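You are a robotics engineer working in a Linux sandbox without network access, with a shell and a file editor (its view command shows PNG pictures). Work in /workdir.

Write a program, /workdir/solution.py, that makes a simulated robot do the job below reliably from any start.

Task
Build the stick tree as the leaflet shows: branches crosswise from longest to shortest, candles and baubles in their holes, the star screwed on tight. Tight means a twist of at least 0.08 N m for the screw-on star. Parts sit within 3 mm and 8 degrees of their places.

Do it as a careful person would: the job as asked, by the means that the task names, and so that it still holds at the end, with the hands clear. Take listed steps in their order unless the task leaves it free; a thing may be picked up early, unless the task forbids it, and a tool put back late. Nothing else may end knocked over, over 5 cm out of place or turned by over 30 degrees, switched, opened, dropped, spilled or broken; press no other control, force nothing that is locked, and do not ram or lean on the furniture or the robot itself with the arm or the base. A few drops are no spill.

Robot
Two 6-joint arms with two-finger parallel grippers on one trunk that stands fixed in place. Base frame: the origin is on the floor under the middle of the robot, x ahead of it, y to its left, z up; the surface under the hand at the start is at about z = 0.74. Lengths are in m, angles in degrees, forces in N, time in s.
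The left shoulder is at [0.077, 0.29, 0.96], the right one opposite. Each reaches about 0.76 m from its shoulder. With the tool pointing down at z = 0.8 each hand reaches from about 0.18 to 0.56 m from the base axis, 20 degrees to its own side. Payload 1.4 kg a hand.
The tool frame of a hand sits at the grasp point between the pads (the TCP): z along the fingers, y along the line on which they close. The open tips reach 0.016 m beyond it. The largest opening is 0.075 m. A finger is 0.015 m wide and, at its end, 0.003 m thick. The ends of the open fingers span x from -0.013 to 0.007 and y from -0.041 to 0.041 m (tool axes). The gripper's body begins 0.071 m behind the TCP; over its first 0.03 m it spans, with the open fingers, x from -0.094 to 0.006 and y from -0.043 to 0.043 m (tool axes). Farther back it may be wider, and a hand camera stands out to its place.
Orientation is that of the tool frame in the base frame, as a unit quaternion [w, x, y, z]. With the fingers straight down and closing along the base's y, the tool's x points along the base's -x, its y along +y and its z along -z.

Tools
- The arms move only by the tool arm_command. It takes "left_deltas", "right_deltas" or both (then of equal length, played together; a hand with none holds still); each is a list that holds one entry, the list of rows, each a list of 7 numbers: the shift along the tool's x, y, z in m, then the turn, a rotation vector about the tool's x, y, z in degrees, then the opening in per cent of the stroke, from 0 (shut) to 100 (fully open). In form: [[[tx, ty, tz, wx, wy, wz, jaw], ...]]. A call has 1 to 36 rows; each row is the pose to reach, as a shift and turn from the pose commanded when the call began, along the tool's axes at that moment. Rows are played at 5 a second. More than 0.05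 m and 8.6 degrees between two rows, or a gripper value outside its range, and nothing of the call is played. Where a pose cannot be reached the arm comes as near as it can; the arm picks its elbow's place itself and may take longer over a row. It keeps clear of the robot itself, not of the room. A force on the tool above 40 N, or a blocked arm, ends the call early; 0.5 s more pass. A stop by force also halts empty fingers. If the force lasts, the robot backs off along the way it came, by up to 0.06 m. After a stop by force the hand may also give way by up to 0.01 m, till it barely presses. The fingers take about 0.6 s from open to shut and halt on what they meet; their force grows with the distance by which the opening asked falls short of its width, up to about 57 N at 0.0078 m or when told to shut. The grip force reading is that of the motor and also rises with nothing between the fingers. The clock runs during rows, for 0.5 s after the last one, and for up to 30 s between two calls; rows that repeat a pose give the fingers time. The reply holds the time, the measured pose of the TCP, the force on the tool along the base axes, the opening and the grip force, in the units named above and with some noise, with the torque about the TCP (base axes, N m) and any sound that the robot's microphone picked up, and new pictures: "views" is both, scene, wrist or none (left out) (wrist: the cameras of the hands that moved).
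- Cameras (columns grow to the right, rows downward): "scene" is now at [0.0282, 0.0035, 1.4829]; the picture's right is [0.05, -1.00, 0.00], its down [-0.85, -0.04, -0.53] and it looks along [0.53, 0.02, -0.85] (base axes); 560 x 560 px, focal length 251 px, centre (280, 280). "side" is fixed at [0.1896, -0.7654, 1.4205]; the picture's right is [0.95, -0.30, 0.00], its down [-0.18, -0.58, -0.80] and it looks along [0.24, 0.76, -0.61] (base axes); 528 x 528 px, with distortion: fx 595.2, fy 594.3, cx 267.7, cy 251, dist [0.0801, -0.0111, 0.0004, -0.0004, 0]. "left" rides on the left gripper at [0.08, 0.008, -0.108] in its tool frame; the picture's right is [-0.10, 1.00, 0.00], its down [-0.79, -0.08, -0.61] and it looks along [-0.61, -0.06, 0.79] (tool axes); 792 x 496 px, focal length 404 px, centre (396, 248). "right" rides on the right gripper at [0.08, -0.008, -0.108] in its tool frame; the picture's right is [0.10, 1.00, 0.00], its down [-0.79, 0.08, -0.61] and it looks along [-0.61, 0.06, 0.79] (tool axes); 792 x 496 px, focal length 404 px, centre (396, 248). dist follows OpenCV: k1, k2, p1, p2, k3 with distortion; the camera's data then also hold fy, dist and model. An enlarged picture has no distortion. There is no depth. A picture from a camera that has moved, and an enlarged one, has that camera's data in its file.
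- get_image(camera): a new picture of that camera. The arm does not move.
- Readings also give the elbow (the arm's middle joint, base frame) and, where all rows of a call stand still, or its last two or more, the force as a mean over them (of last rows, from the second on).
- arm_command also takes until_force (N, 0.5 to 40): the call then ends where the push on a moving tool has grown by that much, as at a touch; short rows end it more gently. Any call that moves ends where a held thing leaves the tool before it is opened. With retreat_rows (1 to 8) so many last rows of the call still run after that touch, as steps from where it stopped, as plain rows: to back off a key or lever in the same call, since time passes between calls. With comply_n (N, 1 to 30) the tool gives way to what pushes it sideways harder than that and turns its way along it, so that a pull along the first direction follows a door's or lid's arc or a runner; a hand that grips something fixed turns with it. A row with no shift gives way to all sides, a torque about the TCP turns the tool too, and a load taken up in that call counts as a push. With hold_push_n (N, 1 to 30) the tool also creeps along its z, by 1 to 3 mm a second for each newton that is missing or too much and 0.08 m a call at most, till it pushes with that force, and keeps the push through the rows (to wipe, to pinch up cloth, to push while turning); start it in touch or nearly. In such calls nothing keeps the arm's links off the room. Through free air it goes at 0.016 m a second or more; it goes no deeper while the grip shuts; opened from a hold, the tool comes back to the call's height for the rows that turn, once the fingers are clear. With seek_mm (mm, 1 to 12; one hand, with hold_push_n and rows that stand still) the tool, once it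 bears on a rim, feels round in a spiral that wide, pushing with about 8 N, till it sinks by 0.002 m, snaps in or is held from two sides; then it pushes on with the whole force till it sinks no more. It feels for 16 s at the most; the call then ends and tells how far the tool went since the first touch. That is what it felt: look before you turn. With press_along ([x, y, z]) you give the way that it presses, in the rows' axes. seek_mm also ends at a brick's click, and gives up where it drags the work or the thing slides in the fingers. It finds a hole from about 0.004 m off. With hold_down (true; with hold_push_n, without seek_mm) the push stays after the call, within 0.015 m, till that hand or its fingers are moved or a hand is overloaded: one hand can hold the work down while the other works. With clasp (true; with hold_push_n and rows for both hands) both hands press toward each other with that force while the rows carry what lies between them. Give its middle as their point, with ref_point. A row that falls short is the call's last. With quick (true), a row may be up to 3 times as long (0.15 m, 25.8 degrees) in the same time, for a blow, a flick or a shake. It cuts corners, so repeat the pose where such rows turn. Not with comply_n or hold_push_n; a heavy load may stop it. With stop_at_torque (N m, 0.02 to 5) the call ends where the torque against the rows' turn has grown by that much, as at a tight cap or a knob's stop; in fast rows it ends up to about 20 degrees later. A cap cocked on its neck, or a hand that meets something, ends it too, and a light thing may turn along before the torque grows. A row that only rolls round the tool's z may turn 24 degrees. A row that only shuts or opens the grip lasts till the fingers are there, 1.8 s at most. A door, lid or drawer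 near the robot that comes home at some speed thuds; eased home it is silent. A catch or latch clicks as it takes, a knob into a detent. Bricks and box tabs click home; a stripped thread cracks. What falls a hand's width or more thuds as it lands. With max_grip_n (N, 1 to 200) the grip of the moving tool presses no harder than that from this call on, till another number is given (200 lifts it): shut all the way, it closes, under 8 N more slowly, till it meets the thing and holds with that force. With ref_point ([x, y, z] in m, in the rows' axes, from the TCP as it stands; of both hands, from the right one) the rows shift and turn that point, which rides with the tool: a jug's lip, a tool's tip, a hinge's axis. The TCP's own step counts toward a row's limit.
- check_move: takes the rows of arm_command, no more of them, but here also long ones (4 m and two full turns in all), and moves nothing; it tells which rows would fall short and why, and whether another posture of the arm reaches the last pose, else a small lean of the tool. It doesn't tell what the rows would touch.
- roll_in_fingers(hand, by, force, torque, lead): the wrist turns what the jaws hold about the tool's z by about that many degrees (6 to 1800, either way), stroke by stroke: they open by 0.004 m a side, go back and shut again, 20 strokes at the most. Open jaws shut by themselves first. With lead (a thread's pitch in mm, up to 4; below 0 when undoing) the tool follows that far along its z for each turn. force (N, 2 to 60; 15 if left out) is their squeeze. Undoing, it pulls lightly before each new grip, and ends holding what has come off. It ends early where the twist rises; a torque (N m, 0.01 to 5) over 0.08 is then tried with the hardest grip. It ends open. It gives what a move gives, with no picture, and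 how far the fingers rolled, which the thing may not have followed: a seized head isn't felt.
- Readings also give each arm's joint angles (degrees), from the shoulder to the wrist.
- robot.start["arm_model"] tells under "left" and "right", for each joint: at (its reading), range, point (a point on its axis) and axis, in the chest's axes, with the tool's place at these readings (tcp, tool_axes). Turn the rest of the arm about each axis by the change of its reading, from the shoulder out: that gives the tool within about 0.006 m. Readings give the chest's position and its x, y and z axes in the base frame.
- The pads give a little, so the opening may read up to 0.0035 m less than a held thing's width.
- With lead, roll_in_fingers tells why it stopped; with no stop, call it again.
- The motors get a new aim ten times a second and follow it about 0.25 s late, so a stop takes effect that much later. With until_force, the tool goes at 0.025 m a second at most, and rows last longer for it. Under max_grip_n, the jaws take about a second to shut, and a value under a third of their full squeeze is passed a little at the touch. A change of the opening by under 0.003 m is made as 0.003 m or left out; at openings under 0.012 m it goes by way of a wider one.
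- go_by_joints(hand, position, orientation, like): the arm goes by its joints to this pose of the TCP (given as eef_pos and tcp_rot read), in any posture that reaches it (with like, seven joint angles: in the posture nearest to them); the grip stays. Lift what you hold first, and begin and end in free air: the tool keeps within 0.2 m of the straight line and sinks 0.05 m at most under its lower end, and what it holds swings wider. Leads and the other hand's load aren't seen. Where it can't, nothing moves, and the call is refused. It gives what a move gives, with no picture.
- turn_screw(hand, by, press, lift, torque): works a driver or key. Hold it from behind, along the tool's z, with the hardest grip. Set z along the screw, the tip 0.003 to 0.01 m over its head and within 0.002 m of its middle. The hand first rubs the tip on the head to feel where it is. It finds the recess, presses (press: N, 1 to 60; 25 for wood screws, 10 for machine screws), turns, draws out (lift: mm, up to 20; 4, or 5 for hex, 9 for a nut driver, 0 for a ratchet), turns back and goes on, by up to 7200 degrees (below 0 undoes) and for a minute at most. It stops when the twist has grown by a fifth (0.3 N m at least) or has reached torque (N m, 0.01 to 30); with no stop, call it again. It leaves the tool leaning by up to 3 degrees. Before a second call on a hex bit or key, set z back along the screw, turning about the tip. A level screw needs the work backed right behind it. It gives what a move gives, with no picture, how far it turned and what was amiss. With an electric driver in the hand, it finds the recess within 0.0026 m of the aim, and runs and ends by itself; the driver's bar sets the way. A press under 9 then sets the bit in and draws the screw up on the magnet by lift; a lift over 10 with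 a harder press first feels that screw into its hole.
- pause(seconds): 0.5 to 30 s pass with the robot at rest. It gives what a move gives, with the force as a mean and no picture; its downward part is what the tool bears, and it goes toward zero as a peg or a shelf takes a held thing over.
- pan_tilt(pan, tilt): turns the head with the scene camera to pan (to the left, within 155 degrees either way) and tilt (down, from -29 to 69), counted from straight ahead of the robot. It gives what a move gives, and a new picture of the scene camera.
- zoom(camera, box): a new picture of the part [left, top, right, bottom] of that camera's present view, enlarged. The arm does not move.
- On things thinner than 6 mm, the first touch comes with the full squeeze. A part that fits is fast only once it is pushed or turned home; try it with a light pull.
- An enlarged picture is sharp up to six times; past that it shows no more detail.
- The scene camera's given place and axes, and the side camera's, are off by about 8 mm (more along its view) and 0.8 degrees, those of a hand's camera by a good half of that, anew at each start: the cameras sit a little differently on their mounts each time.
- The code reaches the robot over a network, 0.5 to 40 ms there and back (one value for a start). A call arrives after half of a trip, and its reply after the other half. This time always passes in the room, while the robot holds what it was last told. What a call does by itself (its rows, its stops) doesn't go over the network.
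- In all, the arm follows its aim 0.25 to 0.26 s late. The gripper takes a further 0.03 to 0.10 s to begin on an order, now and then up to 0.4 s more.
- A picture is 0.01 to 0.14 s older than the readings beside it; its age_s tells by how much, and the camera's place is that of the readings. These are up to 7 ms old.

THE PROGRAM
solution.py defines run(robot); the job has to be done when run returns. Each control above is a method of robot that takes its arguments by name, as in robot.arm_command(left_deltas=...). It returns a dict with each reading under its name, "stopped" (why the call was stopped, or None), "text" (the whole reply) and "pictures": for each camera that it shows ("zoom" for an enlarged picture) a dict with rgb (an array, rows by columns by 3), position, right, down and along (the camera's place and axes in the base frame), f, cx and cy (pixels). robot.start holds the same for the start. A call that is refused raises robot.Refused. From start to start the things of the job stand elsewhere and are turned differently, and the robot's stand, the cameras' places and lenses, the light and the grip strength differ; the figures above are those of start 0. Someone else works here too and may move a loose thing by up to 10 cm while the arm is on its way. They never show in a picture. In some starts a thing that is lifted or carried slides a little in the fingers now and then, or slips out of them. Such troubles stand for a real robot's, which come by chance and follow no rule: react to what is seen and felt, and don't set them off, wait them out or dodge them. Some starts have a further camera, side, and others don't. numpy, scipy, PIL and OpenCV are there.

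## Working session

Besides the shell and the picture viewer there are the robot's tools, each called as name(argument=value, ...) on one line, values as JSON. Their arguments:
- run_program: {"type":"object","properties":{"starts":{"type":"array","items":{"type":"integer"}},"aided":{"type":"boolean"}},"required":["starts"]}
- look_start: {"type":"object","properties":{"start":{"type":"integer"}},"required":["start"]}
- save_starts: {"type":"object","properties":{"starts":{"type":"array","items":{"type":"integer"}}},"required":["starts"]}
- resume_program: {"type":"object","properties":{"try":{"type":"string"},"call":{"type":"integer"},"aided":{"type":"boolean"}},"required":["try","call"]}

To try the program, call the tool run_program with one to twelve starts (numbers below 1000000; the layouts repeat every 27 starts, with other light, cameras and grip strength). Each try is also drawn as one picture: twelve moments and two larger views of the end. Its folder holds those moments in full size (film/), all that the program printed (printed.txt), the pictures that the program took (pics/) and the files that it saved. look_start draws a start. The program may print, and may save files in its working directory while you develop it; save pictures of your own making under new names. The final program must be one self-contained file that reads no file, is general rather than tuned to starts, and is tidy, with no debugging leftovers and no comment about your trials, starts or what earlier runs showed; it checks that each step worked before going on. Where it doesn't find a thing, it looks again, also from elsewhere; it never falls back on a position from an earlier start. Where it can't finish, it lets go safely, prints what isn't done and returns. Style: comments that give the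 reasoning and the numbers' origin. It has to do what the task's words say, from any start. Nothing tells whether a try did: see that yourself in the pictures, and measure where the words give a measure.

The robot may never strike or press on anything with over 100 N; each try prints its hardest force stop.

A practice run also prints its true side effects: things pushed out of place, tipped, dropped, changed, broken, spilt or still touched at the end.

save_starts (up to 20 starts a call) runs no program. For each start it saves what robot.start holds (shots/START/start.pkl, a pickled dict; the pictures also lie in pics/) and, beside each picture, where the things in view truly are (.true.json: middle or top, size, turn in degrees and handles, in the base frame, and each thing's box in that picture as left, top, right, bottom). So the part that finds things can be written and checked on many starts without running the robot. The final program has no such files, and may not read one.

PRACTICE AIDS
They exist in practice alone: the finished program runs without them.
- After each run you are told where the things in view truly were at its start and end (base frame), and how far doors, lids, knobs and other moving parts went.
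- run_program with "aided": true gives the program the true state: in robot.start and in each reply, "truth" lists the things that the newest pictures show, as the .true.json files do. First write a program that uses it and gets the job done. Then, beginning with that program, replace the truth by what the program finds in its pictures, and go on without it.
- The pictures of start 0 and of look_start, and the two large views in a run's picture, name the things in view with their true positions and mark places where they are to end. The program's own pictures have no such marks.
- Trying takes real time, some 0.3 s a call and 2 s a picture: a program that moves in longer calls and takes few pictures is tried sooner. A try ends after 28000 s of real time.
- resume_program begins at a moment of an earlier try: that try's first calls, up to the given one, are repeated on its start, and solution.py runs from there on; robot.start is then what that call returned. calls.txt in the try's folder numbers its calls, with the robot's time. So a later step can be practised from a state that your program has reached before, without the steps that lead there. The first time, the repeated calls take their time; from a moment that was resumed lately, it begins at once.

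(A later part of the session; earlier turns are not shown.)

View /workdir/tmp/a.png

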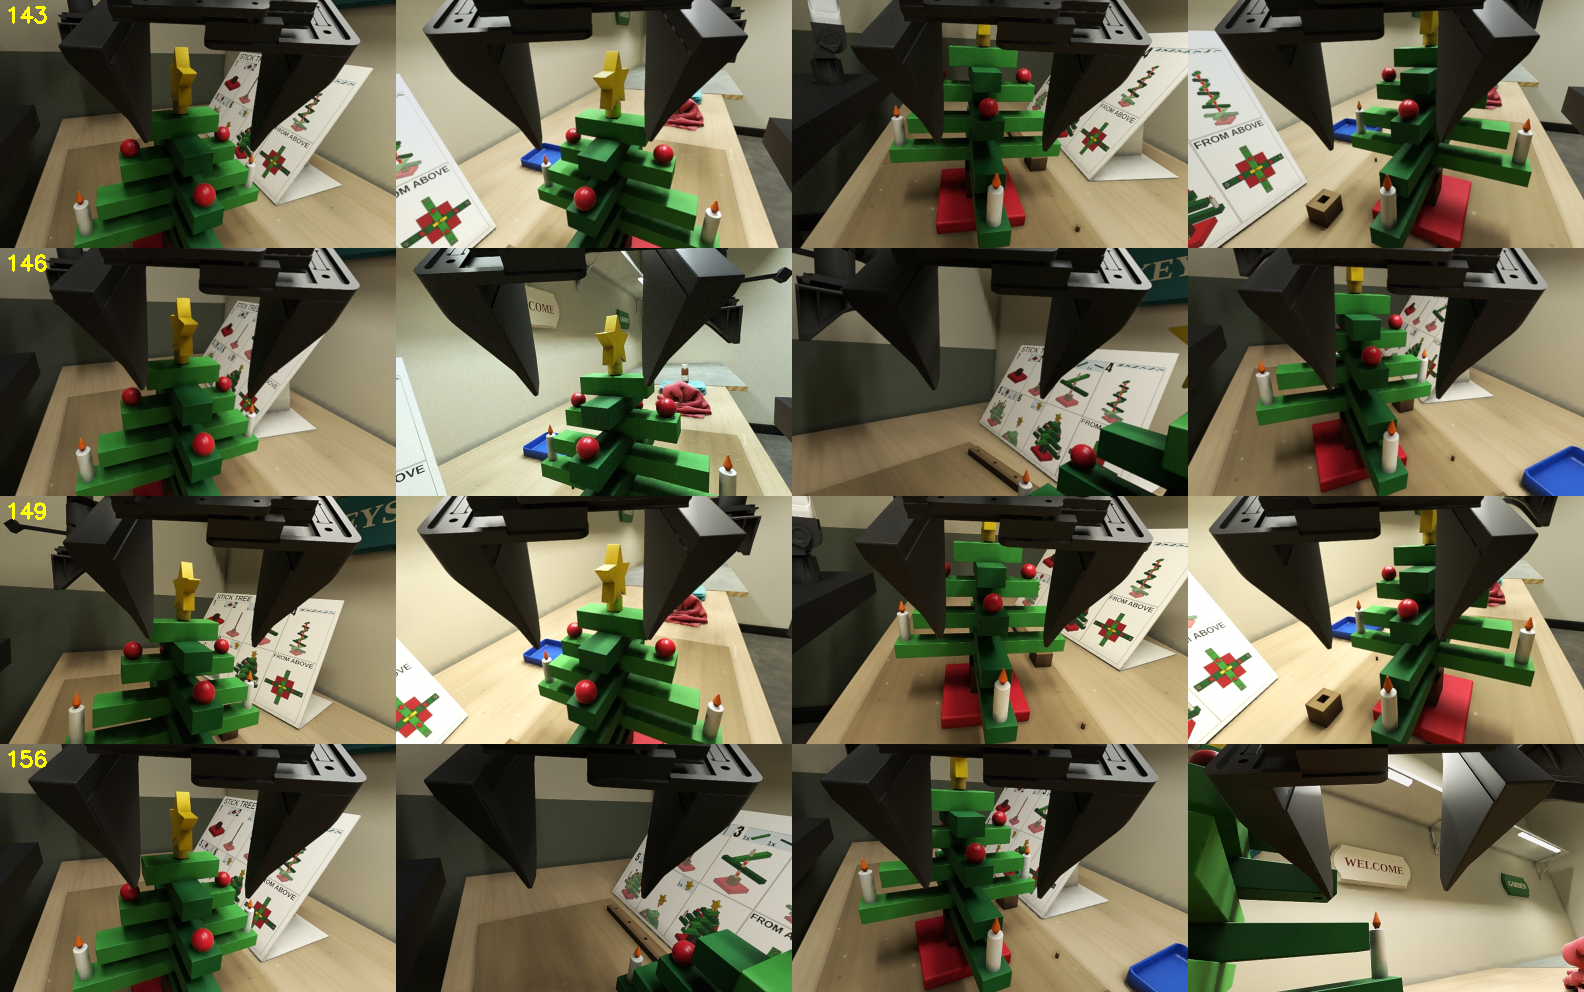

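```bash
cd /workdir && cmp solution.py runs/045_start143/solution.py && echo "same as run" && grep -n -i "DEV\b\|truth\|pickle\|open(\|imwrite\|imread\|run 0\|start [0-9]\|layout\|trial\|TODO" solution.py; grep -n "print(" solution.py; sed -n 1,32p solution.py
```

```text
same as run
2987:                print(f"Trouble: {trouble}.")
3008:        print("The tree is built, and the star is tight.")
3011:        print(f"Stopped, because {trouble}. Not done: {', '.join(undone + ['last check'])}.")
"""Builds the stick tree of the leaflet: the rod into the foot, eight branches crosswise from the longest to the
shortest, four candles and four baubles into their holes, and the star screwed on tight.

The arms are soft and their readings are off by more than the holes allow, so everything is measured in pictures.
Wire models of the parts are fitted to edges, which gives the poses of the parts and of the cameras at once; from
the cameras' poses a model of each arm's errors is learnt and kept up to date. One hand carries a part while the
other hand's camera watches from the side. Each step is checked in a new picture; after a trouble the hands draw
back, the table is looked over again, and the job goes on from what is found.

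Poses are 4 x 4 matrices. Lengths are in metres; angles are in degrees, except joint angles and rotation vectors.
"""

import copy
import itertools
import math
from collections import Counter
from contextlib import suppress
from functools import cached_property, lru_cache, partial

import cv2
import numpy as np
from scipy import ndimage
from scipy.spatial import ConvexHull
from scipy.spatial.distance import cdist
from scipy.spatial.transform import Rotation


# ---------------------------------------------------------------- poses

UP = np.array([0.0, 0.0, 1.0])
HANDS = ("left", "right")
SIDE = {"left": 1.0, "right": -1.0}
```

```bash
cd /workdir && cmp solution.py v_045.py && echo identical && python3 -m py_compile solution.py && echo compiles && wc -l solution.py && grep -nE "truth|open\(|pickle|imwrite|\.save\(|np\.load" solution.py | head; ls -t | head -20
```

```text
identical
compiles
3013 solution.py
__pycache__
t170.py
src_bak19
runs
v_045.py
solution.py
t168.py
t167.py
t166.py
src
t165.py
t164.py
t163.py
t162.py
tmp
src_bak18
t161.py
t160.py
src_bak17
```

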